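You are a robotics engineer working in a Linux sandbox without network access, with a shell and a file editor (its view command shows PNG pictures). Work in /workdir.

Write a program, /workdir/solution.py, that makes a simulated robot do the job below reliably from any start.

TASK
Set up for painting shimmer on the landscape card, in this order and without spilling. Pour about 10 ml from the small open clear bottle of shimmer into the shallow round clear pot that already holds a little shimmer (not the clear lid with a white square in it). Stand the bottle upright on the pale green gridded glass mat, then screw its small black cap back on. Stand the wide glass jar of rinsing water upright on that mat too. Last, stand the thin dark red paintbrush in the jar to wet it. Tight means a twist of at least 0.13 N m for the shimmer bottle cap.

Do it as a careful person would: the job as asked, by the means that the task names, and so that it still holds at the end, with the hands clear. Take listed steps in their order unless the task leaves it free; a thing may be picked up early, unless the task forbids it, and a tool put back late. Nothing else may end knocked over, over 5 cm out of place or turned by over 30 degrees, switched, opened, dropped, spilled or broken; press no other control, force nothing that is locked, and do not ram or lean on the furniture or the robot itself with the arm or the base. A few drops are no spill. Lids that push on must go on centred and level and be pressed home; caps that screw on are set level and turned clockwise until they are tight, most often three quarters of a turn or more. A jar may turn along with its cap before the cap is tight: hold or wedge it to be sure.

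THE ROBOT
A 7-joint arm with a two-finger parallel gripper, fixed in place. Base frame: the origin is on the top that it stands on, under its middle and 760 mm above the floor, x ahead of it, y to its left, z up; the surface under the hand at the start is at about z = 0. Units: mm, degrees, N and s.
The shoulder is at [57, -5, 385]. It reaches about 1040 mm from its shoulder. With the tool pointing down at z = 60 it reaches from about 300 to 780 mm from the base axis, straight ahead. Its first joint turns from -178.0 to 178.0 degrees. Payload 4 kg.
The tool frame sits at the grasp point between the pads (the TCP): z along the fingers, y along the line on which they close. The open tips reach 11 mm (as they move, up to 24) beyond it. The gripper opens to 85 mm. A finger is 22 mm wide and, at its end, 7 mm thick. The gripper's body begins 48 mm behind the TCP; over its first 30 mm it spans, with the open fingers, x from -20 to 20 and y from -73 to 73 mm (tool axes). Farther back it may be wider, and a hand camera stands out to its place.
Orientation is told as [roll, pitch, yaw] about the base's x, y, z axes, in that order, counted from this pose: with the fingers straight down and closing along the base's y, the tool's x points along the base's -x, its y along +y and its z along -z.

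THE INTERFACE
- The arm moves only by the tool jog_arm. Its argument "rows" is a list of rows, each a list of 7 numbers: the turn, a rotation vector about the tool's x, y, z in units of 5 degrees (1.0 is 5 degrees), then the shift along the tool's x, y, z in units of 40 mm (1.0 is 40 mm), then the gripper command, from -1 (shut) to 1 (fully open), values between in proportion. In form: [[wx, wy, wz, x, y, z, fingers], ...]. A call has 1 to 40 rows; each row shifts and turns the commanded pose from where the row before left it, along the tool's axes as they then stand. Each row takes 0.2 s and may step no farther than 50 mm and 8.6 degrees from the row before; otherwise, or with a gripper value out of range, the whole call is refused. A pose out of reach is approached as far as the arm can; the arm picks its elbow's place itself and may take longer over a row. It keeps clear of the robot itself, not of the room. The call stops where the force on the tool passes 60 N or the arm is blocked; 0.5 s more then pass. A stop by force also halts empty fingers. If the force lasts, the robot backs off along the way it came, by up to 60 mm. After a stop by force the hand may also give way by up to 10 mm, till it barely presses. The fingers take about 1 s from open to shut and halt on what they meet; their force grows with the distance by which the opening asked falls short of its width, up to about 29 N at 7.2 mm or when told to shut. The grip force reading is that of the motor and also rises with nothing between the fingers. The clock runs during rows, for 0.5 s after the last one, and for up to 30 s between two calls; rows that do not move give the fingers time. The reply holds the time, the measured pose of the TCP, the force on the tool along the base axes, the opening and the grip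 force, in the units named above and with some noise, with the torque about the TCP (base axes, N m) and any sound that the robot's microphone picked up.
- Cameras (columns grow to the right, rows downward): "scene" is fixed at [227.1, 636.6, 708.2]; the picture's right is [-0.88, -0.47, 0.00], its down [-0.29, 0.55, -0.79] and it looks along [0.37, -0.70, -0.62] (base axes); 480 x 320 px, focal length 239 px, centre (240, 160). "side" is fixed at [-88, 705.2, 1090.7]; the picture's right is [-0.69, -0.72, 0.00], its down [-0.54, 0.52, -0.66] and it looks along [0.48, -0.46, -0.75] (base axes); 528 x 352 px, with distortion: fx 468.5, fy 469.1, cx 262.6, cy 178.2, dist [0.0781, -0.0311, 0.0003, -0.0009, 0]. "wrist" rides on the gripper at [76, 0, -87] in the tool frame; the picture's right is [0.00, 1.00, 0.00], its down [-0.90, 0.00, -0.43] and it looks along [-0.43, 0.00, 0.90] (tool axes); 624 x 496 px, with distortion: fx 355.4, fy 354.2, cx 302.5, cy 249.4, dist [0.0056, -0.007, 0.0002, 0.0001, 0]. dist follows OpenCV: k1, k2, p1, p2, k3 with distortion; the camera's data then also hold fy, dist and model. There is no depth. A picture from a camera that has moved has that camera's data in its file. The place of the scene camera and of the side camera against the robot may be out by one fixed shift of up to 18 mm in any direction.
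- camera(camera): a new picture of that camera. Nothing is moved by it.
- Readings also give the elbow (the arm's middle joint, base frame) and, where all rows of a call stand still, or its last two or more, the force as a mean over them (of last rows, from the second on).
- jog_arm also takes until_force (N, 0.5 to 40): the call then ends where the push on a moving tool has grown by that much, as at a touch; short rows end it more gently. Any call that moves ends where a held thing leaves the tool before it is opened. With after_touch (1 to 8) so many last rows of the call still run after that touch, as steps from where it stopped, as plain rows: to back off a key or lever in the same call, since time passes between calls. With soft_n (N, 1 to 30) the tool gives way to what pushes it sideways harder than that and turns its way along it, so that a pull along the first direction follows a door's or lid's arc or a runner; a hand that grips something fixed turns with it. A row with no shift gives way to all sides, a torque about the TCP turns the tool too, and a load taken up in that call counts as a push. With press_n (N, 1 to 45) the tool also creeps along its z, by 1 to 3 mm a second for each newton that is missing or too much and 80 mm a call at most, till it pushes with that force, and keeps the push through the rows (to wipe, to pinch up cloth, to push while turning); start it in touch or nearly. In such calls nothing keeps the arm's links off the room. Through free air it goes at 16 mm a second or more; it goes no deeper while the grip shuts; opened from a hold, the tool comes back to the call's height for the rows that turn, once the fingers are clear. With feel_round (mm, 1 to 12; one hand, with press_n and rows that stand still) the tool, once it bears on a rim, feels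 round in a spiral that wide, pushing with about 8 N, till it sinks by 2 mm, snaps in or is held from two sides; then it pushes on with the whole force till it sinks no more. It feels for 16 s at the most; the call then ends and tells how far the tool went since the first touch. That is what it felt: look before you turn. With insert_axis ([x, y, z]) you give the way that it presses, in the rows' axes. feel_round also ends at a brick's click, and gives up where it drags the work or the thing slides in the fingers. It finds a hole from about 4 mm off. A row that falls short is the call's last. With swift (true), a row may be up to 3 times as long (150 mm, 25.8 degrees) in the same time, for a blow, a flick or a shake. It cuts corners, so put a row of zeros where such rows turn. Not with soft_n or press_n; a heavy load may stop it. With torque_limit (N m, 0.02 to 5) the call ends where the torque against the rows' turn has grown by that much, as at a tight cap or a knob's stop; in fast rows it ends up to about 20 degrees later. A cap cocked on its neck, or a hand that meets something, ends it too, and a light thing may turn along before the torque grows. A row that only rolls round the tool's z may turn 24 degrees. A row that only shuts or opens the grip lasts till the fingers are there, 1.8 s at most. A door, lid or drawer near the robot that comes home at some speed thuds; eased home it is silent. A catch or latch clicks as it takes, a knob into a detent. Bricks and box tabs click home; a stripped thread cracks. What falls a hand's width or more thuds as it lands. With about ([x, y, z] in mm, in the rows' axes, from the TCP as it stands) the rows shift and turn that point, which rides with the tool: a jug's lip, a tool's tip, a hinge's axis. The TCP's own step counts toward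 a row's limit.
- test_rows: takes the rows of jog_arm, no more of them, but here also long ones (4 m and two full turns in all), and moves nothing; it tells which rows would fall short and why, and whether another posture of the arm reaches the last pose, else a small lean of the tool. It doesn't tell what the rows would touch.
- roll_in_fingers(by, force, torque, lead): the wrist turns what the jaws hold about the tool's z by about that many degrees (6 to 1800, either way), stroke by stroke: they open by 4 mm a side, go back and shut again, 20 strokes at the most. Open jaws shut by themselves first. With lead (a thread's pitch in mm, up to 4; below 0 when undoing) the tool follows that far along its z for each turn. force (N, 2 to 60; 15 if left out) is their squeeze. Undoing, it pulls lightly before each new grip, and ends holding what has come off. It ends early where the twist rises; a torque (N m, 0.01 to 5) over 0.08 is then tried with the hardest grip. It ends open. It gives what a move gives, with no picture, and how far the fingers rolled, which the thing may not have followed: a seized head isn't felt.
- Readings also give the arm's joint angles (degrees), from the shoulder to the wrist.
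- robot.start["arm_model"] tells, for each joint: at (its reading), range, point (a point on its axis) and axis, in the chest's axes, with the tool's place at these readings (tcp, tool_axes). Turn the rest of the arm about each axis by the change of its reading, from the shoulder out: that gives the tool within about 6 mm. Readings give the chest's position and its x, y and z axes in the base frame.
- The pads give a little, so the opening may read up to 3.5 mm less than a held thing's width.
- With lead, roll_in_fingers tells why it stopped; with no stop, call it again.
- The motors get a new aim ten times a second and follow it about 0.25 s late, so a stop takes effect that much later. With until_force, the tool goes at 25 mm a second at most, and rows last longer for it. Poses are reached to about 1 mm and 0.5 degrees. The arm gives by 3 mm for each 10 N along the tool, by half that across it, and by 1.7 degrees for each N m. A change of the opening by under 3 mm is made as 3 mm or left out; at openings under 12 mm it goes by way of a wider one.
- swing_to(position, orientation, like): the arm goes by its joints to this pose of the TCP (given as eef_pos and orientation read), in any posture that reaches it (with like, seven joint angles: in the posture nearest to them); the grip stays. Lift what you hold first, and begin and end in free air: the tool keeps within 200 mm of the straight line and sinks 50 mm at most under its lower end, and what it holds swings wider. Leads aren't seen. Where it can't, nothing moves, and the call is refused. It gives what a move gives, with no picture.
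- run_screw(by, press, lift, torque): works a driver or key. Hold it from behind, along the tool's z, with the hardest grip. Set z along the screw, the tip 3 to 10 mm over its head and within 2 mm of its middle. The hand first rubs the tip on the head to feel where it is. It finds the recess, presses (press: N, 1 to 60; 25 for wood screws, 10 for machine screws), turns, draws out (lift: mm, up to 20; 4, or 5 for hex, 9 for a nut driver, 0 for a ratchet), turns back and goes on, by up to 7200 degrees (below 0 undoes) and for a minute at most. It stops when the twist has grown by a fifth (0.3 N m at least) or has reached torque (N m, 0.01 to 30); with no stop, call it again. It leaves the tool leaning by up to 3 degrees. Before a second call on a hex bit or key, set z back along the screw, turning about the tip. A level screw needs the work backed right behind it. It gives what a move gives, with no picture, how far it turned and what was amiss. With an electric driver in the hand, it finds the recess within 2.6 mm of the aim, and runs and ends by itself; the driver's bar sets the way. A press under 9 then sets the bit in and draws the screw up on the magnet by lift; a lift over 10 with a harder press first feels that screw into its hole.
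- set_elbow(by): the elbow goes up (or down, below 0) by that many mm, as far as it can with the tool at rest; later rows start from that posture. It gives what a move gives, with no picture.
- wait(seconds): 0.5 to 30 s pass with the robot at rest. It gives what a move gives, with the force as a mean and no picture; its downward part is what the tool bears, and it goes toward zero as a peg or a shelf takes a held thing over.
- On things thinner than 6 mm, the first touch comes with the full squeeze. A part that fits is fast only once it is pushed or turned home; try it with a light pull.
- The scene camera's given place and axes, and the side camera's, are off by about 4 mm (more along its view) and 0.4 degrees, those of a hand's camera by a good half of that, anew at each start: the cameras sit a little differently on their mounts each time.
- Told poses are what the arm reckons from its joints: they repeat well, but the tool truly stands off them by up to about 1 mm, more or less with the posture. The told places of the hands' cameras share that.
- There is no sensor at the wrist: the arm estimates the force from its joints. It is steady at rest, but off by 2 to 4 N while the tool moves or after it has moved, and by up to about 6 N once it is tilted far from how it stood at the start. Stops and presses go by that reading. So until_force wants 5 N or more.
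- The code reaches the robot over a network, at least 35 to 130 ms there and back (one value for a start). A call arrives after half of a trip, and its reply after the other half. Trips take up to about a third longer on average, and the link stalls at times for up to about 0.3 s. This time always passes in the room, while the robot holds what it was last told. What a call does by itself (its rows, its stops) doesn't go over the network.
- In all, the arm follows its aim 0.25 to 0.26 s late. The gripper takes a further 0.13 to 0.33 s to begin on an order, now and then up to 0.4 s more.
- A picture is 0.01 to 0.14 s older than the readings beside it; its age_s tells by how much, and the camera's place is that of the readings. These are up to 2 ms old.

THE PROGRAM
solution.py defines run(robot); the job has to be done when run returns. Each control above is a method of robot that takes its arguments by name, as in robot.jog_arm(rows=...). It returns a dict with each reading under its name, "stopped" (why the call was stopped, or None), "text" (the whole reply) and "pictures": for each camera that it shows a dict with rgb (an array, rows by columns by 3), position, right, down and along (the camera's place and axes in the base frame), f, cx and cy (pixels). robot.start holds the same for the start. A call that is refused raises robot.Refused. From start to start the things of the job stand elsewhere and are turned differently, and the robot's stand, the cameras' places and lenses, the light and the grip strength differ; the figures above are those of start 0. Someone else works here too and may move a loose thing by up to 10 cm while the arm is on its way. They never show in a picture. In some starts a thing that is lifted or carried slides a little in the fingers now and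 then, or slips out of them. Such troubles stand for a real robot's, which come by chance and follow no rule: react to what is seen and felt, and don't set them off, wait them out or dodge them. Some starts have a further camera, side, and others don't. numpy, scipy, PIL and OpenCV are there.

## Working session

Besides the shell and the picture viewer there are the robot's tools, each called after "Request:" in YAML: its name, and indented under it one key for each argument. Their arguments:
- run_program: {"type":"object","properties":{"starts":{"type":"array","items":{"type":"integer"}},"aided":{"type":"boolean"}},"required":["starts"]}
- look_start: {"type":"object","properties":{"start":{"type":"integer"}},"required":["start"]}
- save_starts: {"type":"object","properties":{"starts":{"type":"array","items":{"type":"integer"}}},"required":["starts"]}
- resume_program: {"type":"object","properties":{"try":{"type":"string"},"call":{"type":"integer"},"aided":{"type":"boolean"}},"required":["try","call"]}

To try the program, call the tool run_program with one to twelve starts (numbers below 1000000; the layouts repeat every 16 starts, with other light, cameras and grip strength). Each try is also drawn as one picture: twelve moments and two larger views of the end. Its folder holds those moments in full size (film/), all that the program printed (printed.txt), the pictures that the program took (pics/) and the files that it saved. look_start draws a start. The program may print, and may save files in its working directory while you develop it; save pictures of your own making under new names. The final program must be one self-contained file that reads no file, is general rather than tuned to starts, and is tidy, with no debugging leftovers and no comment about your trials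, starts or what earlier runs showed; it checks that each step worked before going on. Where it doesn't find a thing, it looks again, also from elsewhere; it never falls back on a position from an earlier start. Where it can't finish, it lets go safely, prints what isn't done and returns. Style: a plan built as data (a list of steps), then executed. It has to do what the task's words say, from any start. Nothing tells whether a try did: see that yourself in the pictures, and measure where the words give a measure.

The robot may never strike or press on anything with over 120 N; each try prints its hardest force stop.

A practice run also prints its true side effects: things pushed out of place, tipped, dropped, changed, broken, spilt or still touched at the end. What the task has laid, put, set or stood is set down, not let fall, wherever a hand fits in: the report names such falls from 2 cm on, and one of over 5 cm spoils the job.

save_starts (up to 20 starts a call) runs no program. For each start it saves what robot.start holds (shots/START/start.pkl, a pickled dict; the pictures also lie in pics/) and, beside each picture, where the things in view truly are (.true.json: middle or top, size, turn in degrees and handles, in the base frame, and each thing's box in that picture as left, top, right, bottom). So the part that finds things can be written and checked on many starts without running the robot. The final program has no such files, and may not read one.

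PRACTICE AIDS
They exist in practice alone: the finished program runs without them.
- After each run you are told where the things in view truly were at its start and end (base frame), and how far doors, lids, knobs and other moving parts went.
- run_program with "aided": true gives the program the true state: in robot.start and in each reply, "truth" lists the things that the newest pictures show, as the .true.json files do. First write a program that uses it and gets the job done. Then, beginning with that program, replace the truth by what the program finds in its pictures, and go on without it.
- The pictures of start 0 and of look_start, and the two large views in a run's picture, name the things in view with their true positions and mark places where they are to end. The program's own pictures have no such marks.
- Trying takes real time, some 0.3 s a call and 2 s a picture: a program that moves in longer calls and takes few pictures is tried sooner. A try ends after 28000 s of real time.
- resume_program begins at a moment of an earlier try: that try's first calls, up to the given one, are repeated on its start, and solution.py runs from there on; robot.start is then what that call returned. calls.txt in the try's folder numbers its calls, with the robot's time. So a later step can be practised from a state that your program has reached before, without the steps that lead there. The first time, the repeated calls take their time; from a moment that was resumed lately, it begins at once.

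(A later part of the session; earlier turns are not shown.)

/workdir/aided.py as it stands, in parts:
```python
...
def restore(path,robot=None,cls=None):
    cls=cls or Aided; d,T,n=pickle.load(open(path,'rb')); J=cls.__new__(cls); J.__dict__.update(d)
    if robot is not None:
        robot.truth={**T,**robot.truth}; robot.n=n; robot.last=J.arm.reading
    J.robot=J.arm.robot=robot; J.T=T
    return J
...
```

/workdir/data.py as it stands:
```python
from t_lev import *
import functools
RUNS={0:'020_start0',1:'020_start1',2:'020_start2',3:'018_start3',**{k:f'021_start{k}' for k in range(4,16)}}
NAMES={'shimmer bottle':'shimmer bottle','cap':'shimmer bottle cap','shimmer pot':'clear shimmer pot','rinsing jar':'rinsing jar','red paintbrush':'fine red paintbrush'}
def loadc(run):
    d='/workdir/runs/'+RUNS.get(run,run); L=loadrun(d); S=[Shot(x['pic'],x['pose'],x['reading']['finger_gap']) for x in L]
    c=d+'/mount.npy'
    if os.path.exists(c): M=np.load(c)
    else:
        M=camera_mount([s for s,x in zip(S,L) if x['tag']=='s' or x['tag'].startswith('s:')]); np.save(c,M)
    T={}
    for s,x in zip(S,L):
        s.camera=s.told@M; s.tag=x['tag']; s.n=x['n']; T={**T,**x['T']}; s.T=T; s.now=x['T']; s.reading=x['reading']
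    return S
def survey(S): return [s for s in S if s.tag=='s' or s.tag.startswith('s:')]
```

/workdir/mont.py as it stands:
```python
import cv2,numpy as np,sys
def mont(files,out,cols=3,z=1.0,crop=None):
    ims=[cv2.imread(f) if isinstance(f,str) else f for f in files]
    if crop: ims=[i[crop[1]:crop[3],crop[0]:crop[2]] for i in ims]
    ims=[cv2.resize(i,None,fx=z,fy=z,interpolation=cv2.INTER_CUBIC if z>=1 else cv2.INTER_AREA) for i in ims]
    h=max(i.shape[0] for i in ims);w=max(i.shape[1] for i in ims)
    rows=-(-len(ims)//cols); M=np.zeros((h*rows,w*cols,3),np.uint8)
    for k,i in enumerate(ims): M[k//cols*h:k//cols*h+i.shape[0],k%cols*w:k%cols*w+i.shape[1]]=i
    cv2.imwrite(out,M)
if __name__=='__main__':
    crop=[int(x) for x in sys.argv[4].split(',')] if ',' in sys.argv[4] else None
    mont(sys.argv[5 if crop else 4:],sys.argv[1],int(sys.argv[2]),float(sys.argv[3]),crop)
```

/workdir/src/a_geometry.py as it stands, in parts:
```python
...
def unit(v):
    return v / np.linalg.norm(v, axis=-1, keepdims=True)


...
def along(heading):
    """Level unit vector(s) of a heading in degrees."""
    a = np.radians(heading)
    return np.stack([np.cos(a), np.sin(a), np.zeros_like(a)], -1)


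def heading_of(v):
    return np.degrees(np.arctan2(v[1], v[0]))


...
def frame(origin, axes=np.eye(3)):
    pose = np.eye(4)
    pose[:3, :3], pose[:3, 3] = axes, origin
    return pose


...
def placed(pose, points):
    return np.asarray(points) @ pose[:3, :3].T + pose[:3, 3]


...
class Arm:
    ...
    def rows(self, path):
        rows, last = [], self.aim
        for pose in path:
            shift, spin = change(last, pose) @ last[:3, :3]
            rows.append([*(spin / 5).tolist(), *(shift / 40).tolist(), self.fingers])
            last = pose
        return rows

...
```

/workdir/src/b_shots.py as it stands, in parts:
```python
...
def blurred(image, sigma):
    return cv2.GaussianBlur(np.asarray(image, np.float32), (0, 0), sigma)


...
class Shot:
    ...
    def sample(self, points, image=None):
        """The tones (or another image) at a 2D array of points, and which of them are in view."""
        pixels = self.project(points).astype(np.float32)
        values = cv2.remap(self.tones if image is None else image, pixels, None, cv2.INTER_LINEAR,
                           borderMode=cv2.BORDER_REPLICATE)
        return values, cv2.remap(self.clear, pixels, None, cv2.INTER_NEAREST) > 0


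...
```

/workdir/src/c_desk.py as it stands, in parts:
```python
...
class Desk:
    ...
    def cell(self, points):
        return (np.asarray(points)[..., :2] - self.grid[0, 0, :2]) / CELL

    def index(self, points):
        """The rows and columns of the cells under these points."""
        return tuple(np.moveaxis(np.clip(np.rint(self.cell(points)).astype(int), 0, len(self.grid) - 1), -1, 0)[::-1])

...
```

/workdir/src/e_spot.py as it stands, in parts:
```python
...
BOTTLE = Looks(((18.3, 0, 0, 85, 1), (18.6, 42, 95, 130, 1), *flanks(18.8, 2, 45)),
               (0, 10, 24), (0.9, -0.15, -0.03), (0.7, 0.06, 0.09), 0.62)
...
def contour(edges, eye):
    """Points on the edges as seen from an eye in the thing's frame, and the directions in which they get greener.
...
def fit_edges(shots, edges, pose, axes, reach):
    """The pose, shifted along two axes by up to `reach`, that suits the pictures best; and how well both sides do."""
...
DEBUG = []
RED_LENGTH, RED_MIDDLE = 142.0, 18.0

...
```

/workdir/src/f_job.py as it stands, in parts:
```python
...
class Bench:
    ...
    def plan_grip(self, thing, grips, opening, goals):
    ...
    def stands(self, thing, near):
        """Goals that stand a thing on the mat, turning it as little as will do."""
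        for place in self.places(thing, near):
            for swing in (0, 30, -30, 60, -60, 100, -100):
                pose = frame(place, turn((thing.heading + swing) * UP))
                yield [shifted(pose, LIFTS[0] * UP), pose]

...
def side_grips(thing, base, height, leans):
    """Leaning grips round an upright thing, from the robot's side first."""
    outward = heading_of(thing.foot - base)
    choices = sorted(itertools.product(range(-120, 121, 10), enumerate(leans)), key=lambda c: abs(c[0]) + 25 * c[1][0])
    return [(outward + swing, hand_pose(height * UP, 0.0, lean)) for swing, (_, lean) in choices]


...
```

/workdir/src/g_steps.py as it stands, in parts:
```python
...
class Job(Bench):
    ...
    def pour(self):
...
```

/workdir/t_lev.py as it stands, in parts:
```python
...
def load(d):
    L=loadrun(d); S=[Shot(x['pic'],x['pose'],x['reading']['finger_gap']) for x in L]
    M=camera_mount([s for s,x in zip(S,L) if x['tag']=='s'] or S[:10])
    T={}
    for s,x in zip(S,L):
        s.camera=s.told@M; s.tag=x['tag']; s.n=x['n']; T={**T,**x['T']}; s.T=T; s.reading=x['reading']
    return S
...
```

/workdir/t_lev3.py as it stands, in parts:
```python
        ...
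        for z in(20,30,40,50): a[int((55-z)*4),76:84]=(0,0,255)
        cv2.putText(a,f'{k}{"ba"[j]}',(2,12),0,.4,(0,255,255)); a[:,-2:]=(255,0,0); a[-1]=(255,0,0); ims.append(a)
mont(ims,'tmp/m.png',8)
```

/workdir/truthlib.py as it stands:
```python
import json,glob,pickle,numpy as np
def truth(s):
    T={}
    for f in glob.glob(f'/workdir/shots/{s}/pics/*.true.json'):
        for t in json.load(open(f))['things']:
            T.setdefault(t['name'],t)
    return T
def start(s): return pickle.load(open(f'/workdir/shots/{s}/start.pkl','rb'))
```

```bash
cd /workdir; cat >> src/e_spot.py <<'E'


def liquid_level(shots, foot):
    """The height of the shimmer in the standing bottle: where the far edge of its pale surface meets the wall."""
    heights, total = np.arange(8.0, 52.0, 0.1), 0.0
    for shot in shots:
        place = fit_edges([shot], BOTTLE.edges, frame(foot), np.eye(3)[:2], 3)[0][:3, 3]
        wall = place + heights[:, None, None] * UP + BORE * along(heading_of(place - shot.eye) + np.linspace(-60, 60, 40))
        tones = shot.sample(wall, blurred(shot.tones, 0.7))[0]
        tones[..., 0] = np.minimum(tones[..., 0], np.median(tones[:150, 10:30, 0]) + 0.15)
        brighter, greener, _ = np.moveaxis(20 * ndimage.gaussian_filter1d(tones, 8, 0, order=1), 2, 0)
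        total += (np.tanh(np.maximum(-brighter, 0) / 0.25) + np.tanh(np.maximum(greener, 0) / 0.06) / 2).mean(1) / len(shots)
    peaks = (total == ndimage.maximum_filter1d(total, 41)) & (total > max(0.4, 0.7 * np.max(total)))
    if not peaks.any():
        return None
    near = (np.abs(heights - heights[peaks][0]) < 2.5) * np.maximum(total - 0.7 * total[peaks][0], 0)
    DEBUG.append(total[peaks])
    return np.average(heights, weights=near)
E
sed -i 's/^RED_LENGTH, RED_MIDDLE = 142.0, 18.0/RED_LENGTH, RED_MIDDLE = 142.0, 18.0\nBORE = 17.2/' src/e_spot.py
cat > t_lev5.py <<'E'
from data import *
D=pickle.load(open('tmp/lev.pkl','rb')); rows=[]
for k in RUNS:
    S=loadc(k); P=[s for s in S if s.tag in('pour:pour','pour:regrasp')]
    g=P[0].tool[:3,:3].T@UP; tl=[np.degrees(np.arccos((s.tool[:3,:3]@g)[2])) for s in P[1:]]; i=1+int(np.argmax(tl))
    DEBUG.clear(); b,a=(liquid_level(*D[k,j]) for j in(0,1)); one=[liquid_level([s],D[k,j][1]) or 0 for j in (0,1) for s in D[k,j][0]]
    print(k,'%.1f %.1f'%(b,a),np.round(one,1),np.round(sorted(tl)[-2:],2),P[i].T['shimmer bottle']['tilt'],[np.round(x,2).tolist() for x in DEBUG[:2]]); rows.append((b,a,np.mean(sorted(tl)[-2:])))
r=np.array(rows); np.save('tmp/pour.npy',r)
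for A in (np.c_[np.ones(16),r[:,2]-83],np.c_[np.ones(16),r[:,2]-83,r[:,0]-40]):
    c=np.linalg.lstsq(A,r[:,1],rcond=None)[0]; print(c.round(2),(r[:,1]-A@c).round(1),(r[:,1]-A@c).std())
E
python t_lev5.py
```

```text
0 33.6 26.8 [32.9 34.2 26.1 27.8] [83.5 83.6] 84 [[1.0299999713897705], [0.7300000190734863]]
1 44.6 33.2 [44.  45.  33.3 33.1] [80. 80.] 80 [[1.25], [0.9599999785423279]]
2 38.3 27.8 [37.9 38.7 28.3 27.5] [83.9 83.9] 84 [[0.9800000190734863], [0.9399999976158142]]
3 39.1 31.2 [38.9 39.3 31.1 31.2] [82.1 82.1] 82 [[1.0700000524520874], [0.9800000190734863]]
4 45.1 33.0 [45.  45.2 33.1 32.9] [80.3 80.4] 80 [[1.309999942779541], [0.8899999856948853]]
5 45.4 32.5 [45.7 45.2 32.7  0. ] [80.7 80.7] 81 [[1.2599999904632568], [0.5799999833106995]]
6 38.2 31.9 [38.3 38.2 31.6 32.3] [81.5 81.5] 82 [[1.1200000047683716], [0.800000011920929]]
7 34.9 27.8 [35.1 34.7 28.1 27.6] [82.8 82.9] 83 [[0.800000011920929, 0.7400000095367432], [0.8500000238418579]]
8 43.0 30.9 [42.7 43.4 31.  30.8] [80.8 80.9] 81 [[1.1399999856948853], [0.8500000238418579]]
9 34.4 28.2 [34.4 34.4 28.3 27.8] [83.1 83.1] 83 [[0.9599999785423279, 0.7099999785423279], [0.7599999904632568]]
10 37.8 25.4 [37.6 37.9 25.4 25.4] [85.5 85.5] 85 [[0.9700000286102295], [1.0]]
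11 35.9 22.8 [35.4 36.3 24.  21.5] [85.7 85.7] 86 [[1.0299999713897705], [0.5400000214576721]]
12 34.9 25.2 [34.4 35.3 24.6 26.1] [83.6 83.6] 83 [[1.0499999523162842], [0.7599999904632568]]
13 37.0 22.3 [36.9 37.1 22.3 22.2] [85.4 85.5] 85 [[0.9800000190734863], [0.6899999976158142]]
14 38.2 33.6 [38.6 37.6 33.9 33.3] [80.2 80.2] 80 [[1.1100000143051147], [0.9900000095367432]]
15 45.5 26.9 [45.  45.9 27.  26.6] [84.4 84.4] 85 [[1.1399999856948853], [0.7099999785423279]]
[28.24 -1.79] [-0.5 -0.4  1.2  1.3  0.   0.2  1.  -0.7 -1.2  0.1  1.6 -0.6 -2.  -1.6
  0.3  1.1] 1.032280771167347
[28.33 -1.7   0.08] [-0.1 -0.6  1.2  1.4 -0.2 -0.2  1.1 -0.3 -1.3  0.4  1.5 -0.6 -1.7 -1.6
  0.6  0.5] 0.994304851447489
```

```bash
cd /workdir; cat > t_lev6.py <<'E'
from data import *
D=pickle.load(open('tmp/lev.pkl','rb')); ims=[]; out={}
for (k,j),(G,f) in D.items():
    for s in G:
        p=fit_edges([s],BOTTLE.edges,frame(f),np.eye(3)[:2],3)[0][:3,3]
        zs=np.arange(55,0,-.1); az=heading_of(s.eye-p)+np.linspace(-60,60,40)
        t,_=s.sample(p+zs[:,None,None]*UP+18.5*along(az),blurred(s.tones,.6))
        b=t[...,0]; ridge=np.tanh((ndimage.grey_closing(b,(35,1))-b)/.25).mean(1)
        top=(zs>38)&(zs<48); low=(zs>4)&(zs<16)
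        out.setdefault((k,j),[]).append((zs[top][ridge[top].argmax()],ridge[top].max(),zs[low][ridge[low].argmax()],ridge[low].max(),liquid_level([s],f) or 0))
        a=cv2.cvtColor(cv2.resize(np.clip(128+(b-np.median(b))*200,0,255).astype(np.uint8),(80,180),interpolation=cv2.INTER_AREA),cv2.COLOR_GRAY2BGR)
        cv2.putText(a,f'{k}{"ba"[j]}',(2,12),0,.4,(0,255,255)); a[:,-2:]=(255,0,0); a[-1]=(255,0,0); ims.append(a)
mont(ims,'tmp/m.png',16)
o=np.array([[out[k,j] for j in (0,1)] for k in range(16)])
for j in (0,1): print(np.median(o[:,j].reshape(-1,5),0).round(2),o[:,j].reshape(-1,5).std(0).round(2), o[:,j,:,1].min())
lev=o[...,4]-(o[...,0]-np.median(o[...,0])); print(np.c_[o[...,4].reshape(16,4),lev.reshape(16,4),o[...,1].reshape(16,4)].round(1))
r=np.load('tmp/pour.npy'); a=np.where(o[:,1,:,4]>0,lev[:,1],np.nan); a=np.nanmean(a,1)
A=np.c_[np.ones(16),r[:,2]-83]; c=np.linalg.lstsq(A,a,rcond=None)[0]; print(c,(a-A@c).round(1),(a-A@c).std())
E
python t_lev6.py
```

```text
[40.3   0.5   9.65  0.25 38.03] [0.59 0.2  1.91 0.16 4.12] 0.14994239807128906
[40.8   0.5  10.2   0.22 27.96] [0.66 0.17 2.8  0.13 6.12] 0.12624411284923553
[[32.9 34.2 26.1 27.8 34.5 34.4 27.5 27.7  0.4  0.6  0.6  0.6]
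 [44.  45.  33.3 33.1 45.  45.7 32.9 33.   0.6  0.5  0.7  0.2]
 [37.9 38.7 28.3 27.5 38.6 38.4 27.4 27.5  0.2  0.5  0.6  0.2]
 [38.9 39.3 31.1 31.2 39.3 39.6 30.7 31.2  0.9  0.7  0.7  0.8]
 [45.  45.2 33.1 32.9 45.4 45.8 33.  33.3  0.2  0.5  0.6  0.5]
 [45.7 45.2 32.7  0.  46.  46.2 32.6  1.3  0.3  0.4  0.3  0.5]
 [38.3 38.2 31.6 32.3 38.7 38.8 31.9 31.7  0.7  0.8  0.7  0.6]
 [35.1 34.7 28.1 27.6 35.  34.2 27.6 27.4  0.2  0.1  0.5  0.1]
 [42.7 43.4 31.  30.8 43.1 43.5 30.6 30.1  0.3  0.7  0.4  0.7]
 [34.4 34.4 28.3 27.8 34.4 34.4 27.8 27.7  0.5  0.6  0.5  0.7]
 [37.6 37.9 25.4 25.4 38.5 39.8 25.2 25.5  0.8  0.3  0.3  0.5]
 [35.4 36.3 24.  21.5 36.5 36.5 21.8 21.7  0.3  0.2  0.3  0.2]
 [34.4 35.3 24.6 26.1 35.2 35.3 25.7 25.4  0.5  0.5  0.5  0.5]
 [36.9 37.1 22.3 22.2 36.7 36.3 22.1 22.2  0.7  0.5  0.7  0.7]
 [38.6 37.6 33.9 33.3 39.  38.7 32.9 33.2  0.6  0.3  0.5  0.5]
 [45.  45.9 27.  26.6 45.  45.4 27.1 26.8  0.3  0.2  0.5  0.5]]
[28.08488479 -1.79627187] [ 0.5 -0.5  0.9  1.3  0.3  0.4  1.  -0.9 -1.6 -0.1  1.8 -1.5 -1.4 -1.5
 -0.1  1.4] 1.0916172582980033
```

View /workdir/tmp/m.png

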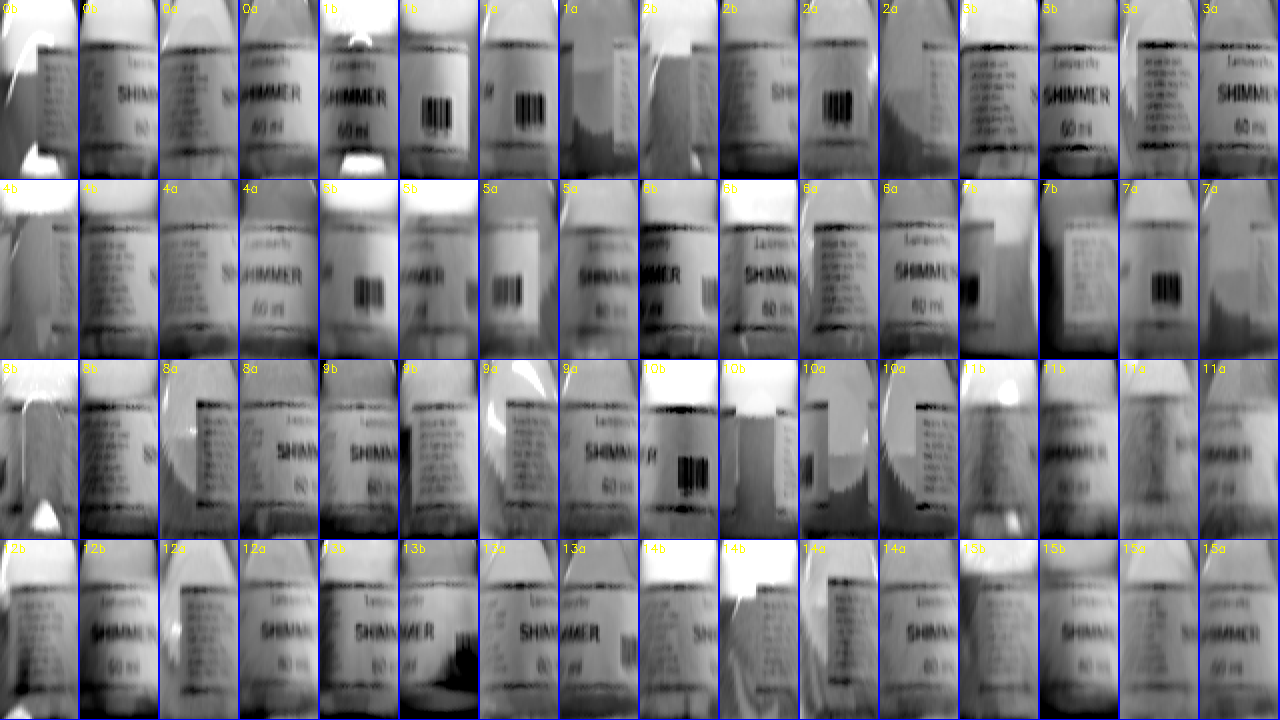

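```bash
cd /workdir; python - <<'E'
import re
s=open('src/e_spot.py').read()
i=s.index('def liquid_level')
s=s[:i]+'''def liquid_level(shots, foot):
    """The height of the shimmer in the standing bottle, or None.

    It is read where the pale surface meets the far wall, against the dark line round the top of the label.
    """
    heights, total = np.arange(8.0, 52.0, 0.1), 0.0
    for shot in shots:
        def wall(radius, zs):
            ring = radius * along(heading_of(foot - shot.eye) + np.linspace(-60, 60, 40))
            return shot.sample(foot + zs[:, None, None] * UP + ring, blurred(shot.tones, 0.7))[0]

        offsets = np.arange(-6.0, 6.0, 0.1)
        label = wall(-BOTTLE_RADIUS, LABEL_LINE + offsets)[..., 0]
        line = np.tanh((ndimage.grey_closing(label, (35, 1)) - label) / 0.25).mean(1) * np.exp(-offsets ** 2 / 18)
        tones = wall(BORE, heights + offsets[line.argmax()])
        tones[..., 0] = np.minimum(tones[..., 0], np.median(tones[:150, 10:30, 0]) + 0.15)
        brighter, greener, _ = np.moveaxis(20 * ndimage.gaussian_filter1d(tones, 8, 0, order=1), 2, 0)
        total += (np.tanh(np.maximum(-brighter, 0) / 0.25) + np.tanh(np.maximum(greener, 0) / 0.06) / 2).mean(1) / len(shots)
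    peaks = (total == ndimage.maximum_filter1d(total, 41)) & (total > max(0.35, 0.7 * total.max()))
    if not peaks.any():
        return None
    return np.average(heights, weights=(np.abs(heights - heights[peaks][0]) < 2.5) * np.maximum(total - 0.7 * total[peaks][0], 0))
'''
s=s.replace('BORE = 17.2','BOTTLE_RADIUS, BORE, LABEL_LINE = 18.5, 17.2, 40.5')
open('src/e_spot.py','w').write(s)
E
cat > t_lev5.py <<'E'
from data import *
D=pickle.load(open('tmp/lev.pkl','rb')); r=np.load('tmp/pour.npy')
for k in RUNS:
    F=[fit_edges(D[k,j][0],BOTTLE.edges,frame(D[k,j][1]),np.eye(3)[:2],3)[0][:3,3] for j in (0,1)]
    r[k,:2]=[liquid_level(D[k,j][0],F[j]) for j in(0,1)]; one=[liquid_level([s],F[j]) or 0 for j in (0,1) for s in D[k,j][0]]
    print(k,r[k].round(1),np.round(one,1))
A=np.c_[np.ones(16),r[:,2]-83]; c=np.linalg.lstsq(A,r[:,1],rcond=None)[0]; print(c.round(2),(r[:,1]-A@c).round(1),(r[:,1]-A@c).std())
E
python t_lev5.py; python - <<'E'
import re,glob,numpy as np
R=[]
for f in sorted(glob.glob('/workdir/runs/02[012]*/log.txt')+glob.glob('/workdir/runs/020*/printed.txt')):
    L=[l for l in open(f) if 'press_n' in l]
    m=[float(re.search(r' M \[.*?, .*?, (.*?)\]',l).group(1)) for l in L]
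    if len(m)==11: R.append(m); print(f[14:27],m)
print(np.mean(R,0).round(3),np.std(R,0).round(3))
E
```

```text
0 [34.  27.2 83.6] [34.  34.1 27.  27.5]
1 [44.9 32.8 80. ] [44.4 45.2 32.8 32.7]
2 [38.2 27.1 83.9] [38.3 38.1 27.2 26.9]
3 [39.2 30.8 82.1] [39.1 39.3 30.8 30.9]
4 [45.1 32.6 80.4] [45.1 45.1 32.7 32.5]
5 [45.7 32.6 80.7] [45.7 45.7 32.5 32.7]
6 [38.3 31.6 81.5] [38.3 38.2 31.6 31.6]
7 [34.4 27.3 82.8] [34.9 34.  27.4 27.1]
8 [42.9 30.2 80.9] [42.6 43.3 30.3 30. ]
9 [34.1 27.6 83.1] [34.1 34.2 27.7 27.4]
10 [38.8 25.2 85.5] [38.6 38.9 25.  25.3]
11 [36.2 21.8 85.7] [36.1 36.4 22.1 21.4]
12 [34.9 25.2 83.6] [34.8 35.  25.2 25.2]
13 [36.3 22.1 85.5] [36.6 36.1 22.2 21.9]
14 [38.7 33.  80.2] [38.7 38.8 33.  32.9]
15 [44.9 26.7 84.4] [44.6 45.1 26.9 26.4]
[27.88 -1.79] [ 0.3 -0.5  0.8  1.3 -0.   0.6  1.  -0.9 -1.6 -0.1  1.8 -1.3 -1.6 -1.4
  0.1  1.4] 1.075213772537728
020_start0/pr [0.07, -0.11, -0.13, 0.08, 0.08, 0.06, 0.06, 0.19, 0.19, -0.04, -0.09]
020_start1/pr [0.05, 0.01, -0.06, -0.01, -0.01, 0.04, -0.03, 0.15, 0.17, -0.03, -0.04]
020_start2/pr [0.05, 0.2, 0.07, 0.03, 0.0, 0.01, -0.04, 0.05, -0.14, 0.0, 0.0]
021_start10/l [0.07, -0.06, -0.02, -0.04, -0.02, -0.06, -0.05, 0.12, 0.17, 0.05, 0.0]
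021_start11/l [-0.02, -0.13, -0.11, -0.04, -0.17, -0.01, -0.05, 0.09, 0.15, -0.16, -0.13]
021_start12/l [0.08, -0.1, -0.12, -0.09, -0.19, 0.11, -0.06, 0.16, 0.0, 0.0, -0.17]
021_start13/l [0.11, 0.02, -0.13, 0.02, -0.05, 0.02, 0.27, 0.15, 0.28, 0.13, -0.02]
021_start14/l [-0.16, -0.04, -0.06, 0.04, 0.02, 0.08, 0.04, 0.08, 0.18, -0.03, -0.07]
021_start15/l [-0.03, 0.01, 0.0, -0.03, -0.02, -0.11, -0.06, 0.31, 0.17, 0.02, -0.04]
021_start4/lo [-0.02, -0.16, -0.17, -0.12, -0.05, 0.05, 0.06, 0.24, 0.16, -0.05, -0.07]
021_start7/lo [0.02, 0.03, 0.07, 0.21, 0.17, 0.12, 0.12, 0.22, 0.25, 0.08, 0.05]
021_start8/lo [0.03, 0.08, 0.0, 0.0, 0.02, 0.06, 0.05, 0.17, 0.21, 0.03, 0.13]
021_start9/lo [-0.02, -0.01, 0.0, 0.02, -0.07, -0.02, -0.1, 0.18, 0.2, -0.02, 0.01]
[ 0.018 -0.02  -0.051  0.005 -0.022  0.027  0.016  0.162  0.153 -0.002
 -0.034] [0.067 0.093 0.075 0.079 0.09  0.063 0.096 0.067 0.105 0.067 0.074]
```

```bash
cd /workdir; cat >> src/e_spot.py <<'E'


def cap_slide(shot, pose):
    """By how much the held cap seems to lie beyond this pose along its x, going by its dark lower edge."""
    slides = np.arange(-9.0, 9.0, 0.1)
    points, normals = contour([(13.0, 0.0, 0, 60, 1)], placed(np.linalg.inv(pose), shot.eye))
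    inner, outer = (shot.sample(placed(pose, points + slides[:, None, None] * [1, 0, 0] + side * normals),
                                blurred(shot.tones[..., 0], 1.0))[0] for side in (-0.4, 0.4))
    return slides[np.minimum(outer - inner, 1.0).mean(1).argmax()]
E
cat > t_capu.py <<'E'
from data import *
A=[]
for k in RUNS:
    S=loadc(k); G=[s for s in S if s.tag in('screw_cap:screw_cap','screw_cap:regrasp') and 24<s.reading['finger_gap']<28]
    # grasp from truth at pick-up, averaged over pictures
    c=np.array([placed(np.linalg.inv(s.tool),s.T['shimmer bottle cap']['centre']) for s in G]); m=c.mean(0) if k!=2 else c[0]
    up=G[0].tool[:3,:3].T@UP; x=unit(np.array([1,0,0])-up[0]*up); g=frame(m*[1,0,1]-7*up,np.column_stack([x,np.cross(up,x),up]))
    u=[cap_slide(s,s.tool@g) for s in G]; print(k,m.round(1),np.round(u,1)); A.append(np.mean(u[1:]))
print(np.median(A),np.std(A[3:]))
E
python t_capu.py
```

```text
0 [-1.   0.2 19.3] [-0.2 -0.1 -0.4 -0.1]
1 [ 0.5 -0.2 18.9] [-0.9 -0.9 -1.2 -1. ]
2 [ 0.4  0.9 19.1] [-0.8 -2.4 -3.8 -3.6]
3 [ 0.1 -0.1 18.3] [-0.8 -0.9 -1.3 -1.2]
4 [-0.3 -0.2 19.2] [-0.8 -0.9 -1.3 -0.9 -0.9 -0.9 -1. ]/workdir/t_capu.py:6: RuntimeWarning: Mean of empty slice.
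  c=np.array([placed(np.linalg.inv(s.tool),s.T['shimmer bottle cap']['centre']) for s in G]); m=c.mean(0) if k!=2 else c[0]
numpy/_core/_methods.py:144: RuntimeWarning: invalid value encountered in scalar divide
  ret = ret.dtype.type(ret / rcount)
Traceback (most recent call last):
  File "/workdir/t_capu.py", line 7, in <module>
    up=G[0].tool[:3,:3].T@UP; x=unit(np.array([1,0,0])-up[0]*up); g=frame(m*[1,0,1]-7*up,np.column_stack([x,np.cross(up,x),up]))
       ~^^^
IndexError: list index out of range
```

```bash
cd /workdir; sed -i 's/^    # grasp from truth.*/    if not G: continue/' t_capu.py; python t_capu.py
```

```text
0 [-1.   0.2 19.3] [-0.2 -0.1 -0.4 -0.1]
1 [ 0.5 -0.2 18.9] [-0.9 -0.9 -1.2 -1. ]
2 [ 0.4  0.9 19.1] [-0.8 -2.4 -3.8 -3.6]
3 [ 0.1 -0.1 18.3] [-0.8 -0.9 -1.3 -1.2]
4 [-0.3 -0.2 19.2] [-0.8 -0.9 -1.3 -0.9 -0.9 -0.9 -1. ]
7 [-0.2 -0.8 18.8] [-0.5 -0.8 -1.  -0.8 -0.8 -0.9 -0.8 -0.8 -0.8]
8 [ 0.2  0.1 19.5] [-0.5 -0.8 -1.1 -0.9 -0.9]
9 [-0.1  0.1 18.5] [-0.9 -1.2 -1.3 -1.2 -1.2]
10 [-0.3 -1.  18.6] [ 0.4  0.4 -0.4  0.3  0.3]
11 [ 0.3 -0.  18.8] [-0.6 -1.2 -1.2 -0.9 -0.9]
12 [ 0.5  0.3 18.4] [-0.7 -1.1 -1.  -1.1 -1.1]
13 [ 0.1 -0.2 18.7] [-0.4 -0.5 -0.7 -0.5 -0.3 -0.3]
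14 [ 0.8 -0.3 19.5] [-1.2 -1.1 -1.4 -1.  -1.2 -1.2]
15 [ 0.3 -0.3 18.2] [-0.5 -0.5 -0.9 -0.7 -0.6]
-1.0083333333333617 0.3845344847636564
```

```bash
cd /workdir; python - <<'E'
import re,glob,numpy as np
for f in sorted(glob.glob('/workdir/runs/021*/log.txt')):
    L=open(f).read().split('\n'); out=[]
    for i,l in enumerate(L):
        if 'HELD' in l and i>2 and re.search(r'jog_arm  1 .*gap (3[67]|69|70)\.\d (1[5-9]|[2-5]\d)',L[i-2]):
            z=lambda l:eval(re.search(r'\[.*?\]',l[l.index(' t '):]).group(0))
            a=z(L[i-2]); b=z(L[i+2]); out.append((l.split()[2],a,round(b[2]-a[2]),L[i+2].split()[2]))
    print(f[14:27],out)
E
cat > t_map.py <<'E'
from aided import *
from mont import mont
ims=[]
for k in sys.argv[1].split(','):
    J=restore(f'runs/021_start{k}/state_stand_bottle.pkl'); d=J.desk
    im=cv2.applyColorMap(np.clip(d.heights*2.2,0,255).astype(np.uint8),cv2.COLORMAP_TURBO); im[d.depth<=0]=80; im[(np.abs(d.inside)<3)]=255
    for t in J.pilot.things: cv2.circle(im,tuple(d.cell(t.foot).astype(int).tolist()),int(t.radius/4)+1,(0,0,255),1)
    cv2.circle(im,tuple(d.cell(d.base).astype(int).tolist()),10,(255,255,255),1)
    ims.append(cv2.resize(im[::-1][20:320,20:320],None,fx=1.5,fy=1.5,interpolation=cv2.INTER_NEAREST))
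mont(ims,'tmp/m.png',3)
E
python t_map.py 4,5,7,8,9,10,11,12,13
```

```text
021_start10/l []
021_start11/l [('bottle', [475.2, 560.0, 32.0], 34, '33')]
021_start12/l [('bottle', [428.5, 622.8, 31.5], 35, '13'), ('jar', [261.1, 733.8, 54.0], 25, '18')]
021_start13/l []
021_start14/l [('bottle', [733.7, 472.5, 32.1], 35, '18'), ('jar', [296.0, 539.8, 53.1], 24, '11')]
021_start15/l [('bottle', [557.0, 629.7, 32.2], 35, '26')]
021_start4/lo [('bottle', [578.5, 169.8, 32.4], 35, '28')]
021_start5/lo []
021_start6/lo []
021_start7/lo [('bottle', [297.5, 684.2, 32.2], 34, '34'), ('jar', [293.2, 768.8, 52.9], 90, '29')]
021_start8/lo [('bottle', [520.0, 578.4, 31.8], 34, '33'), ('jar', [223.1, 561.3, 53.2], 24, '21')]
021_start9/lo [('bottle', [342.4, 511.6, 32.3], 36, '25')]
```

View /workdir/tmp/m.png

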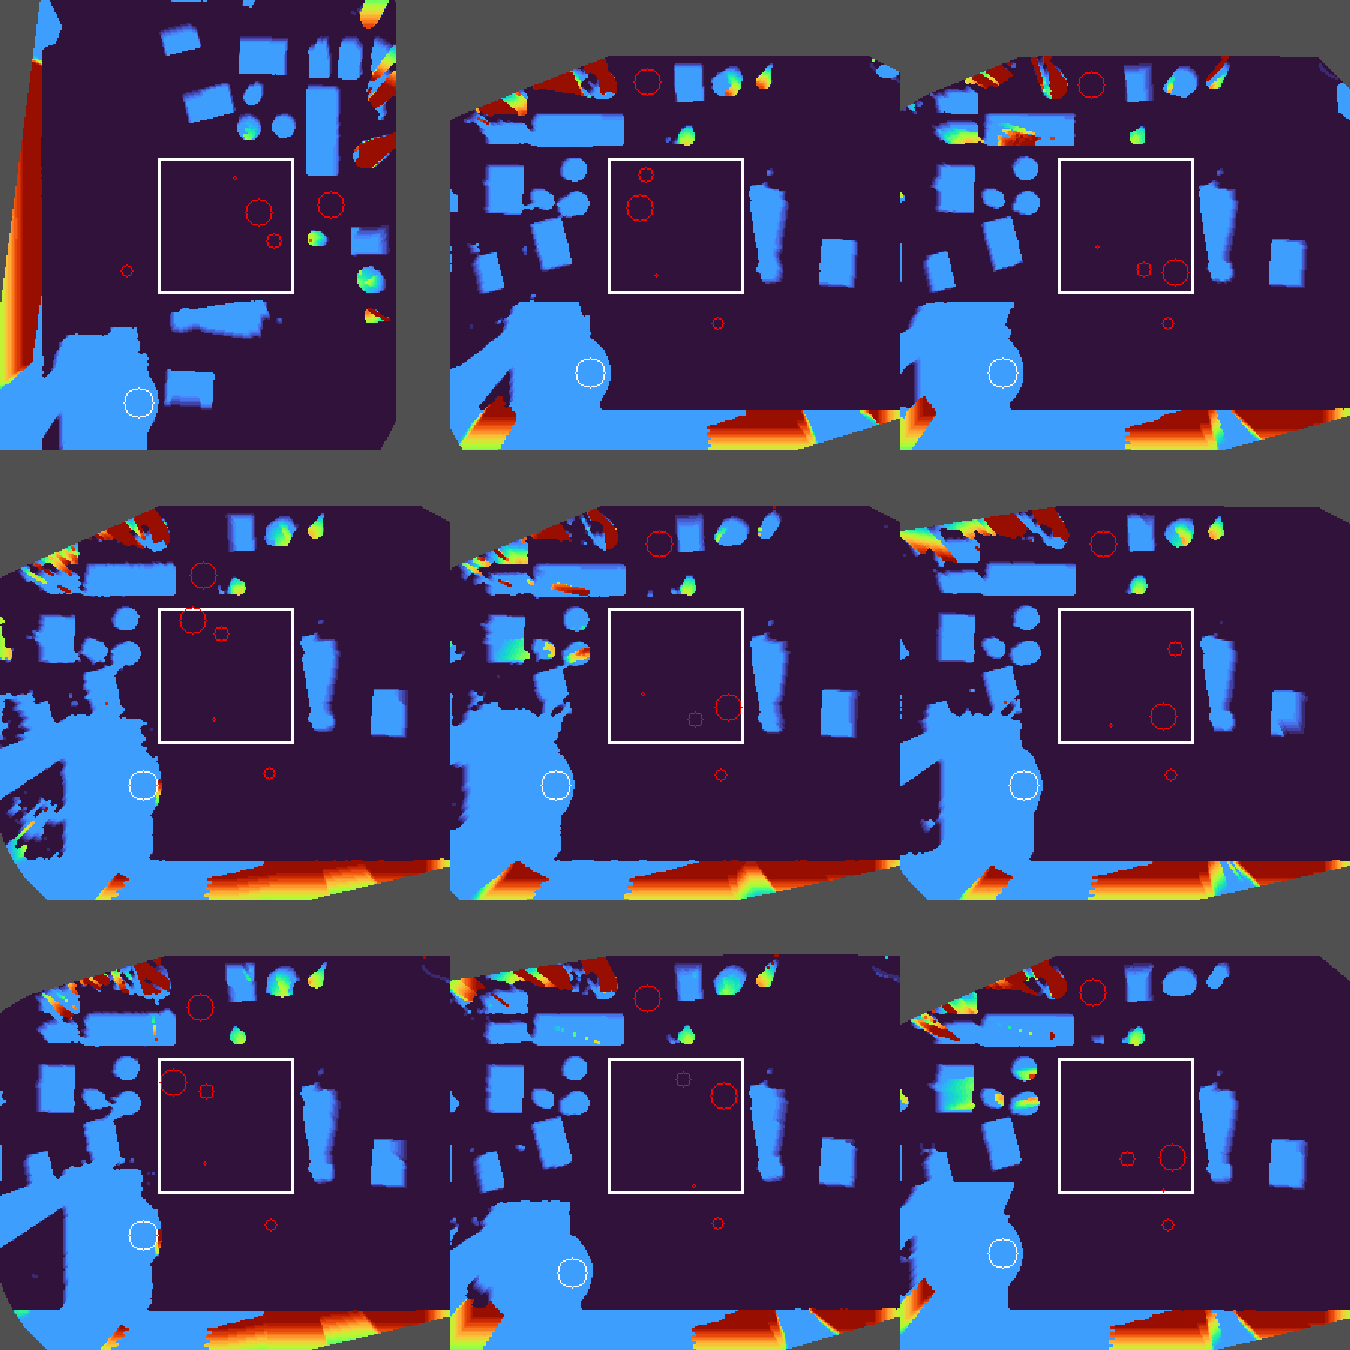

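```bash
cd /workdir; for k in 4 5 6; do echo == $k; tail -9 runs/021_start$k/log.txt | sed 's/F \[.*gap/gap/' | cut -c1-170; tail -30 runs/021_start$k/calls.txt | cut -c1-260 | tail -8; done; cat t_swing2.py; python - <<'E'
import sys; sys.path.insert(0,'/workdir')
from truthlib import *
print(start(4)['arm_model']['range'])
E
```

```text
== 4
#128 jog_arm  7 t 273.5 [375.7, 419.0, 174.6] [-0.2, -25.3, 14.6] gap 85.2 0.0 q [34, 48, -46, 108, 81, 52, 66]
#129 camera wrist screw_cap/bottle:close_views
#130 jog_arm  9 t 276.9 [401.0, 386.9, 173.5] [0.2, -25.5, 64.6] gap 85.2 0.1 q [6, 51, -57, 115, 87, 30, 125]
#131 camera wrist screw_cap/bottle:close_views
#132 jog_arm  6 t 279.4 [277.6, 464.4, 279.4] [0.1, -25.4, 64.6] gap 85.2 0.0 q [21, 39, -68, 111, 68, 43, 121]
#133 swing_to  0 t 286.7 [222.3, 343.8, 249.6] [0.2, 0.1, -115.3] gap 85.2 0.0 q [64, 21, -1, 113, 1, 46, -1]
#134 swing_to  0 t 299.2 [221.9, 343.7, 250.0] [0.2, 0.1, -115.2] gap 85.2 0.1 q [50, 23, -20, 112, -169, -47, 169]
#135 swing_to  0 t 309.7 [222.1, 343.4, 249.5] [-0.3, 0.1, -115.2] gap 85.2 0.0 q [77, 21, 16, 113, -9, 46, 9]
survey #24 36s; pour #56 143s; stand_bottle #68 16s; screw_cap #131 117s; FAILED stand the jar on the mat #135 Setback('the arm found no way to change its posture')
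128 273.5 s jog_arm
129 273.6 s camera
130 276.9 s jog_arm
131 277.0 s camera
132 279.4 s jog_arm
133 286.7 s swing_to
134 299.2 s swing_to
135 309.7 s swing_to
== 5
#64 swing_to  0 t 146.9 [244.7, 325.5, 251.1] [0.0, -5.1, -116.2] gap 85.2 0.1 q [36, 28, -35, 108, 18, 55, -16]
#65 jog_arm  8 t 149.2 [397.4, 124.0, 170.8] [-0.1, -5.2, -116.2] gap 85.2 0.0 q [4, 34, -27, 117, 28, 40, 14]
#66 camera wrist screw_cap/cap:close_views
#67 jog_arm  8 t 152.6 [243.5, 325.8, 251.9] [0.0, -5.1, -116.2] gap 85.2 0.2 q [37, 28, -33, 108, 18, 55, -15]
#68 swing_to  0 t 155.4 [246.2, 330.5, 249.9] [0.2, -0.1, -119.3] gap 85.2 0.1 q [59, 21, -2, 112, 1, 46, -1]
#69 swing_to  0 t 167.4 [245.9, 331.2, 249.6] [0.2, -0.3, -119.3] gap 85.2 0.0 q [43, 24, -23, 112, -168, -48, 167]
#70 swing_to  0 t 178.7 [246.2, 330.8, 249.6] [0.0, -0.1, -119.5] gap 85.2 0.0 q [74, 22, 18, 113, -9, 47, 10]
#71 swing_to  0 t 188.2 [201.8, 410.9, 271.5] [-21.8, 21.1, -149.2] gap 85.2 0.0 q [84, 14, 20, 131, 120, -13, -154] stops so far: 1 stopped: the arm was blocked (arm nea
survey #22 32s; pour #52 150s; stand_bottle #62 14s; FAILED screw the cap on #71 Setback('the arm found no way to change its posture')
64 146.9 s swing_to
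65 149.2 s jog_arm
66 149.3 s camera
67 152.6 s jog_arm
68 155.4 s swing_to
69 167.4 s swing_to
70 178.7 s swing_to
71 188.2 s swing_to
== 6
#74 camera wrist stand_bottle/bottle:close_views
#75 jog_arm  12 t 182.6 [392.6, 167.3, 138.1] [0.0, 31.0, 63.6] gap 85.3 0.1 q [71, 64, 60, 95, 148, -73, 62]
#76 camera wrist screw_cap/cap:close_views
#77 jog_arm  8 t 185.9 [209.5, 314.3, 295.0] [-0.4, 31.0, 63.5] gap 85.3 0.0 q [100, 50, 68, 89, 151, -99, 36]
#78 swing_to  0 t 194.6 [226.2, 342.1, 250.2] [-0.1, -0.1, -115.9] gap 85.3 0.1 q [64, 21, 0, 112, 0, 46, 1]
#79 swing_to  0 t 204.7 [225.7, 341.6, 249.9] [0.0, 0.2, -115.7] gap 85.3 0.0 q [48, 23, -21, 112, -169, -47, 169]
#80 swing_to  0 t 214.9 [225.4, 342.6, 249.5] [-0.2, -0.1, -115.8] gap 85.3 0.1 q [76, 22, 16, 113, -8, 47, 8]
#81 swing_to  0 t 233.9 [225.2, 342.1, 249.8] [-0.2, 0.0, -115.7] gap 85.3 0.0 q [79, 22, 20, 113, 170, -47, -169]
survey #30 47s; pour #60 134s; stand_bottle #74 26s; FAILED screw the cap on #81 Setback('the arm found no way to change its posture')
74 179.0 s camera
75 182.6 s jog_arm
76 182.7 s camera
77 185.9 s jog_arm
78 194.6 s swing_to
79 204.7 s swing_to
80 214.9 s swing_to
81 233.9 s swing_to
from aided import *
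np.set_printoptions(precision=0,suppress=True,linewidth=200)
class Stop(Exception): pass
for s,name in ((4,'jar'),(5,'cap'),(6,'cap')):
    J=restore(f'runs/021_start{s}/state_failed.pkl'); t=getattr(J,name)
    print(s,open(f'runs/021_start{s}/trace.txt').read().count('close_views'),t.foot)
    def take(way): 
        print('hub',J.pilot.hub(way[0][-1])[:3,3],J.pilot.hub(way[0][-1])[:3,2]*100,'goal',way[0][-1][:3,3]); print(np.array(way[1])); raise Stop
    J.pilot.take=take
    try:
        if name=='cap': g,w=J.plan_grip(t,cap_grips(t,J.desk.base),50,J.cap_places)
        else: g,w=J.plan_grip(t,side_grips(t,J.desk.base,53,(35,20,48,60)),85,lambda:J.stands(t,t.foot))
        take(w)
    except Stop: pass
[[-175.0, 175.0], [-126.0, 126.0], [-175.0, 175.0], [2.0, 145.0], [-175.0, 175.0], [-117.0, 117.0], [-175.0, 175.0]]
```

```bash
cd /workdir; time python t_swing2.py; grep -h swing_to runs/02*/log.txt runs/020*/printed.txt | sed 's/F \[.*gap//' | awk '{$1="";$2="";$3="";$4="";$5="";print}' | cut -c1-120 | sed 's/ 8[45]\.[0-9] 0\.[0-9]//' | sort -t'[' -k4 -n | awk 'NR%2==0'| head -50
```

```text
4 2 [574. 527.   0.]
hub [367. 447. 306.] [ 47.  33. -82.] goal [534. 499. 123.]
[[  21.   38.  -66.  111.  -97.  -54.   86.]
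 [  21.   38.  -66.  111.   83.   54.  -94.]
 [ 116.   58.   97.  114.  -81.   55.   42.]
 [ 114.   69.  107.  114.  -87.   69.   43.]
 [  18.   68. -100.  111.  101.   94.  -94.]
 [ 116.   58.   97.  114.   99.  -55. -138.]
 [  18.   68. -100.  111.  -79.  -94.   86.]
 [  17.   48.  -80.  111.   90.   68.  -96.]
 [  17.   48.  -80.  111.  -90.  -68.   84.]
 [ 114.   69.  107.  114.   93.  -69. -137.]
 [ 116.   46.   85.  114.  -72.   40.   38.]
 [ 116.   46.   85.  114.  108.  -40. -142.]
 [  17.   59.  -91.  111.   96.   81.  -95.]
 [  17.   59.  -91.  111.  -84.  -81.   85.]
 [  30.   30.  -49.  111. -104.  -42.   89.]
 [  30.   30.  -49.  111.   76.   42.  -91.]]
5 0 [400. 130.   0.]
hub [246. 331. 250.] [   0.    0. -100.] goal [400. 130. 111.]
[[ 112.   58.   97.  114.  122.  -83. -157.]
 [ 112.   47.   85.  114.  -50.   70.   14.]
 [ 112.   58.   97.  114.  -58.   83.   23.]
 [ 110.   69.  108.  114.  116.  -96. -150.]
 [ 110.   69.  108.  114.  -64.   96.   30.]
 [ 108.   36.   71.  114.  -40.   60.    3.]
 [ 112.   47.   85.  114.  130.  -70. -166.]]
6 0 [350.  80.   0.]
hub [226. 342. 250.] [   0.    0. -100.] goal [350.  80. 111.]
[[ 114.   69.  108.  114.  116.  -96. -159.]
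 [ 115.   47.   85.  114.  -50.   70.    5.]
 [ 116.   58.   97.  114.  -58.   83.   14.]
 [ 114.   69.  108.  114.  -64.   96.   21.]
 [ 116.   58.   97.  114.  122.  -83. -166.]]
     [452.4, 202.2, 261.0] [-0.2, -15.2, 65.1] q [-28, 49, -81, 111, -124, -54, -9]
     [463.0, 253.0, 280.2] [-0.2, -25.2, 69.7] q [-26, 68, -100, 111, -106, -68, -19]
     [346.0, 380.8, 279.7] [0.0, -25.3, 90.7] q [-6, 68, -100, 111, -106, -67, -19]
     [415.0, 414.4, 305.7] [0.2, 35.1, -113.2] q [-6, 47, -78, 111, 76, 38, -42]
     [668.2, 166.5, 382.3] [0.2, 55.3, -170.9] q [-5, 25, -34, 112, -64, -24, 64]
    
     [361.7, 458.5, 305.5] [-0.3, 35.2, -108.1] q [2, 48, -80, 111, -102, -40, 134]
     [354.6, 259.8, 250.3] [-0.2, -2.3, 41.2] q [4, 32, -54, 111, 34, 51, 147]
     [407.9, 303.6, 261.1] [0.0, -15.2, 41.2] q [4, 31, -52, 111, -137, -40, -39]
     [335.7, 473.1, 306.1] [0.2, 35.3, -104.0] q [5, 48, -80, 111, -102, -40, 135]
     [477.1, 229.8, 279.9] [0.1, -25.3, -8.8] q [5, 31, -51, 111, 62, 52, 80]
     [475.9, 231.0, 279.2] [0.0, -25.3, -8.8] q [6, 31, -51, 111, 62, 52, 80]
     [327.6, 482.6, 306.0] [0.0, 34.9, -107.1] q [8, 57, -89, 111, 87, 54, -54]
     [554.2, 396.4, 382.2] [0.0, 55.0, -144.7] q [9, 28, -44, 111, -64, -25, 70]
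     [451.6, 269.8, 279.3] [-0.1, -25.3, -3.0] q [12, 30, -49, 111, 61, 51, 81]
     [350.6, 359.1, 261.1] [0.1, -15.4, 50.9] q [14, 31, -52, 111, -137, -40, -40]
     [531.6, 328.3, 340.8] [0.1, 45.2, -167.0] q [14, 29, -46, 111, -91, -45, 75]
     [439.6, 288.1, 279.5] [0.1, -25.4, -0.6] q [15, 30, -49, 111, 61, 51, 81]
     [527.5, 414.4, 382.2] [0.5, 55.2, -150.0] q [16, 29, -47, 111, -71, -38, 70]
     [308.5, 526.5, 325.0] [-0.2, 40.8, -115.7] q [18, 46, -77, 111, 94, 47, -76]
     [321.9, 380.7, 261.3] [0.0, -15.5, 55.5] q [19, 31, -52, 111, -137, -40, -39]
     [168.7, 356.6, 260.9] [0.0, -15.2, -160.9] q [21, 51, -76, 102, 37, 71, -88]
     [432.9, 513.9, 381.9] [-0.1, 54.8, -128.3] q [22, 29, -47, 111, -65, -25, 73]
     [286.2, 402.8, 261.1] [0.0, -15.3, 60.5] q [24, 31, -52, 111, -137, -40, -40]
     [456.7, 494.6, 382.1] [-0.4, 55.1, -129.1] q [25, 26, -35, 112, -53, -16, 61]
     [257.3, 323.3, 252.5] [-0.2, -7.4, -45.9] q [29, 32, -50, 109, 36, 59, 37]
     [353.9, 374.5, 279.0] [0.0, -25.5, 13.9] q [29, 30, -50, 111, 62, 52, 80]
     [476.9, 475.3, 382.5] [-0.2, 55.0, -136.8] q [30, 24, -29, 112, -62, -20, 62]
     [244.7, 325.5, 251.1] [0.0, -5.1, -116.2] q [36, 28, -35, 108, 18, 55, -16]
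     [245.9, 331.2, 249.6] [0.2, -0.3, -119.3] q [43, 24, -23, 112, -168, -48, 167]
     [225.7, 341.6, 249.9] [0.0, 0.2, -115.7] q [48, 23, -21, 112, -169, -47, 169]
     [221.9, 343.7, 250.0] [0.2, 0.1, -115.2] q [50, 23, -20, 112, -169, -47, 169]
     [254.6, 445.2, 306.5] [0.0, 35.1, -68.9] q [55, 21, 10, 113, -55, 45, 105]
     [222.3, 343.8, 249.6] [0.2, 0.1, -115.3] q [64, 21, -1, 113, 1, 46, -1]
     [344.5, 250.0, 252.7] [-0.1, -7.2, -63.2] q [70, 24, 31, 111, -7, 50, 81]
     [565.2, 317.5, 363.4] [0.1, 50.6, -128.1] q [72, 57, 96, 114, -108, 88, 98]
     [246.2, 330.8, 249.6] [0.0, -0.1, -119.5] q [74, 22, 18, 113, -9, 47, 10]
     [225.4, 342.6, 249.5] [-0.2, -0.1, -115.8] q [76, 22, 16, 113, -8, 47, 8]
     [342.1, 383.7, 280.2] [0.0, -25.3, 91.1] q [77, 26, 49, 114, -58, 50, -82]
     [225.2, 342.1, 249.8] [-0.2, 0.0, -115.7] q [79, 22, 20, 113, 170, -47, -169]
     [302.3, 409.8, 279.1] [0.1, -25.2, 97.0] q [82, 26, 48, 114, -58, 50, -82]
     [319.6, 277.6, 250.5] [-0.2, 0.0, -165.0] q [83, 27, 50, 114, -26, 51, -4]
     [284.4, 419.9, 279.2] [0.0, -25.2, 99.6] q [84, 26, 47, 114, 122, -49, 97]
     [171.7, 462.7, 280.1] [0.1, -25.6, 114.3] q [85, 22, 28, 113, 130, -42, 91]
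     [348.0, 277.0, 250.8] [0.0, -5.6, 91.0] q [86, 34, 66, 114, 136, -57, 93]
     [264.1, 430.9, 279.7] [0.1, -25.2, 102.2] q [87, 26, 48, 114, -58, 50, -82]
     [329.3, 573.6, 382.4] [-0.1, 55.1, -114.0] q [88, 23, 32, 113, 55, -16, -60]
     [375.3, 199.8, 261.4] [0.0, -15.4, -93.6] q [88, 49, 80, 105, -35, 72, 90]
     [298.3, 296.1, 249.7] [0.2, -0.1, -163.5] q [97, 34, 67, 114, -37, 58, 5]
     [292.0, 490.0, 306.1] [0.1, 34.8, -95.0] q [99, 32, 63, 114, -78, 50, 93]
real	0m2.019s
user	0m2.050s
sys	0m0.148s
```

```bash
cd /workdir; cat > solution.py <<'E'
import sys; sys.path.insert(0,'/workdir')
from aided import *
from truthlib import start
def run(robot):
    robot.start.setdefault('arm_model',start(4)['arm_model'])
    J=restore('/workdir/runs/021_start4/state_failed.pkl'); t=J.jar
    g,w=J.plan_grip(t,side_grips(t,J.desk.base,53,(35,20,48,60)),85,lambda:J.stands(t,t.foot))
    hub=J.pilot.hub(w[0][-1]); a=Rotation.from_matrix(hub[:3,:3]@FINGERS_DOWN).as_euler('xyz',degrees=True)
    for q in w[1]:
        try:
            r=robot.swing_to(position=hub[:3,3].tolist(),orientation=a.tolist(),like=q.tolist()); print(q.round(),'ok',r['joint angles'],r['stopped']); break
        except robot.Refused as e: print(q.round(),e)
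E
```

```text
(no output)
```

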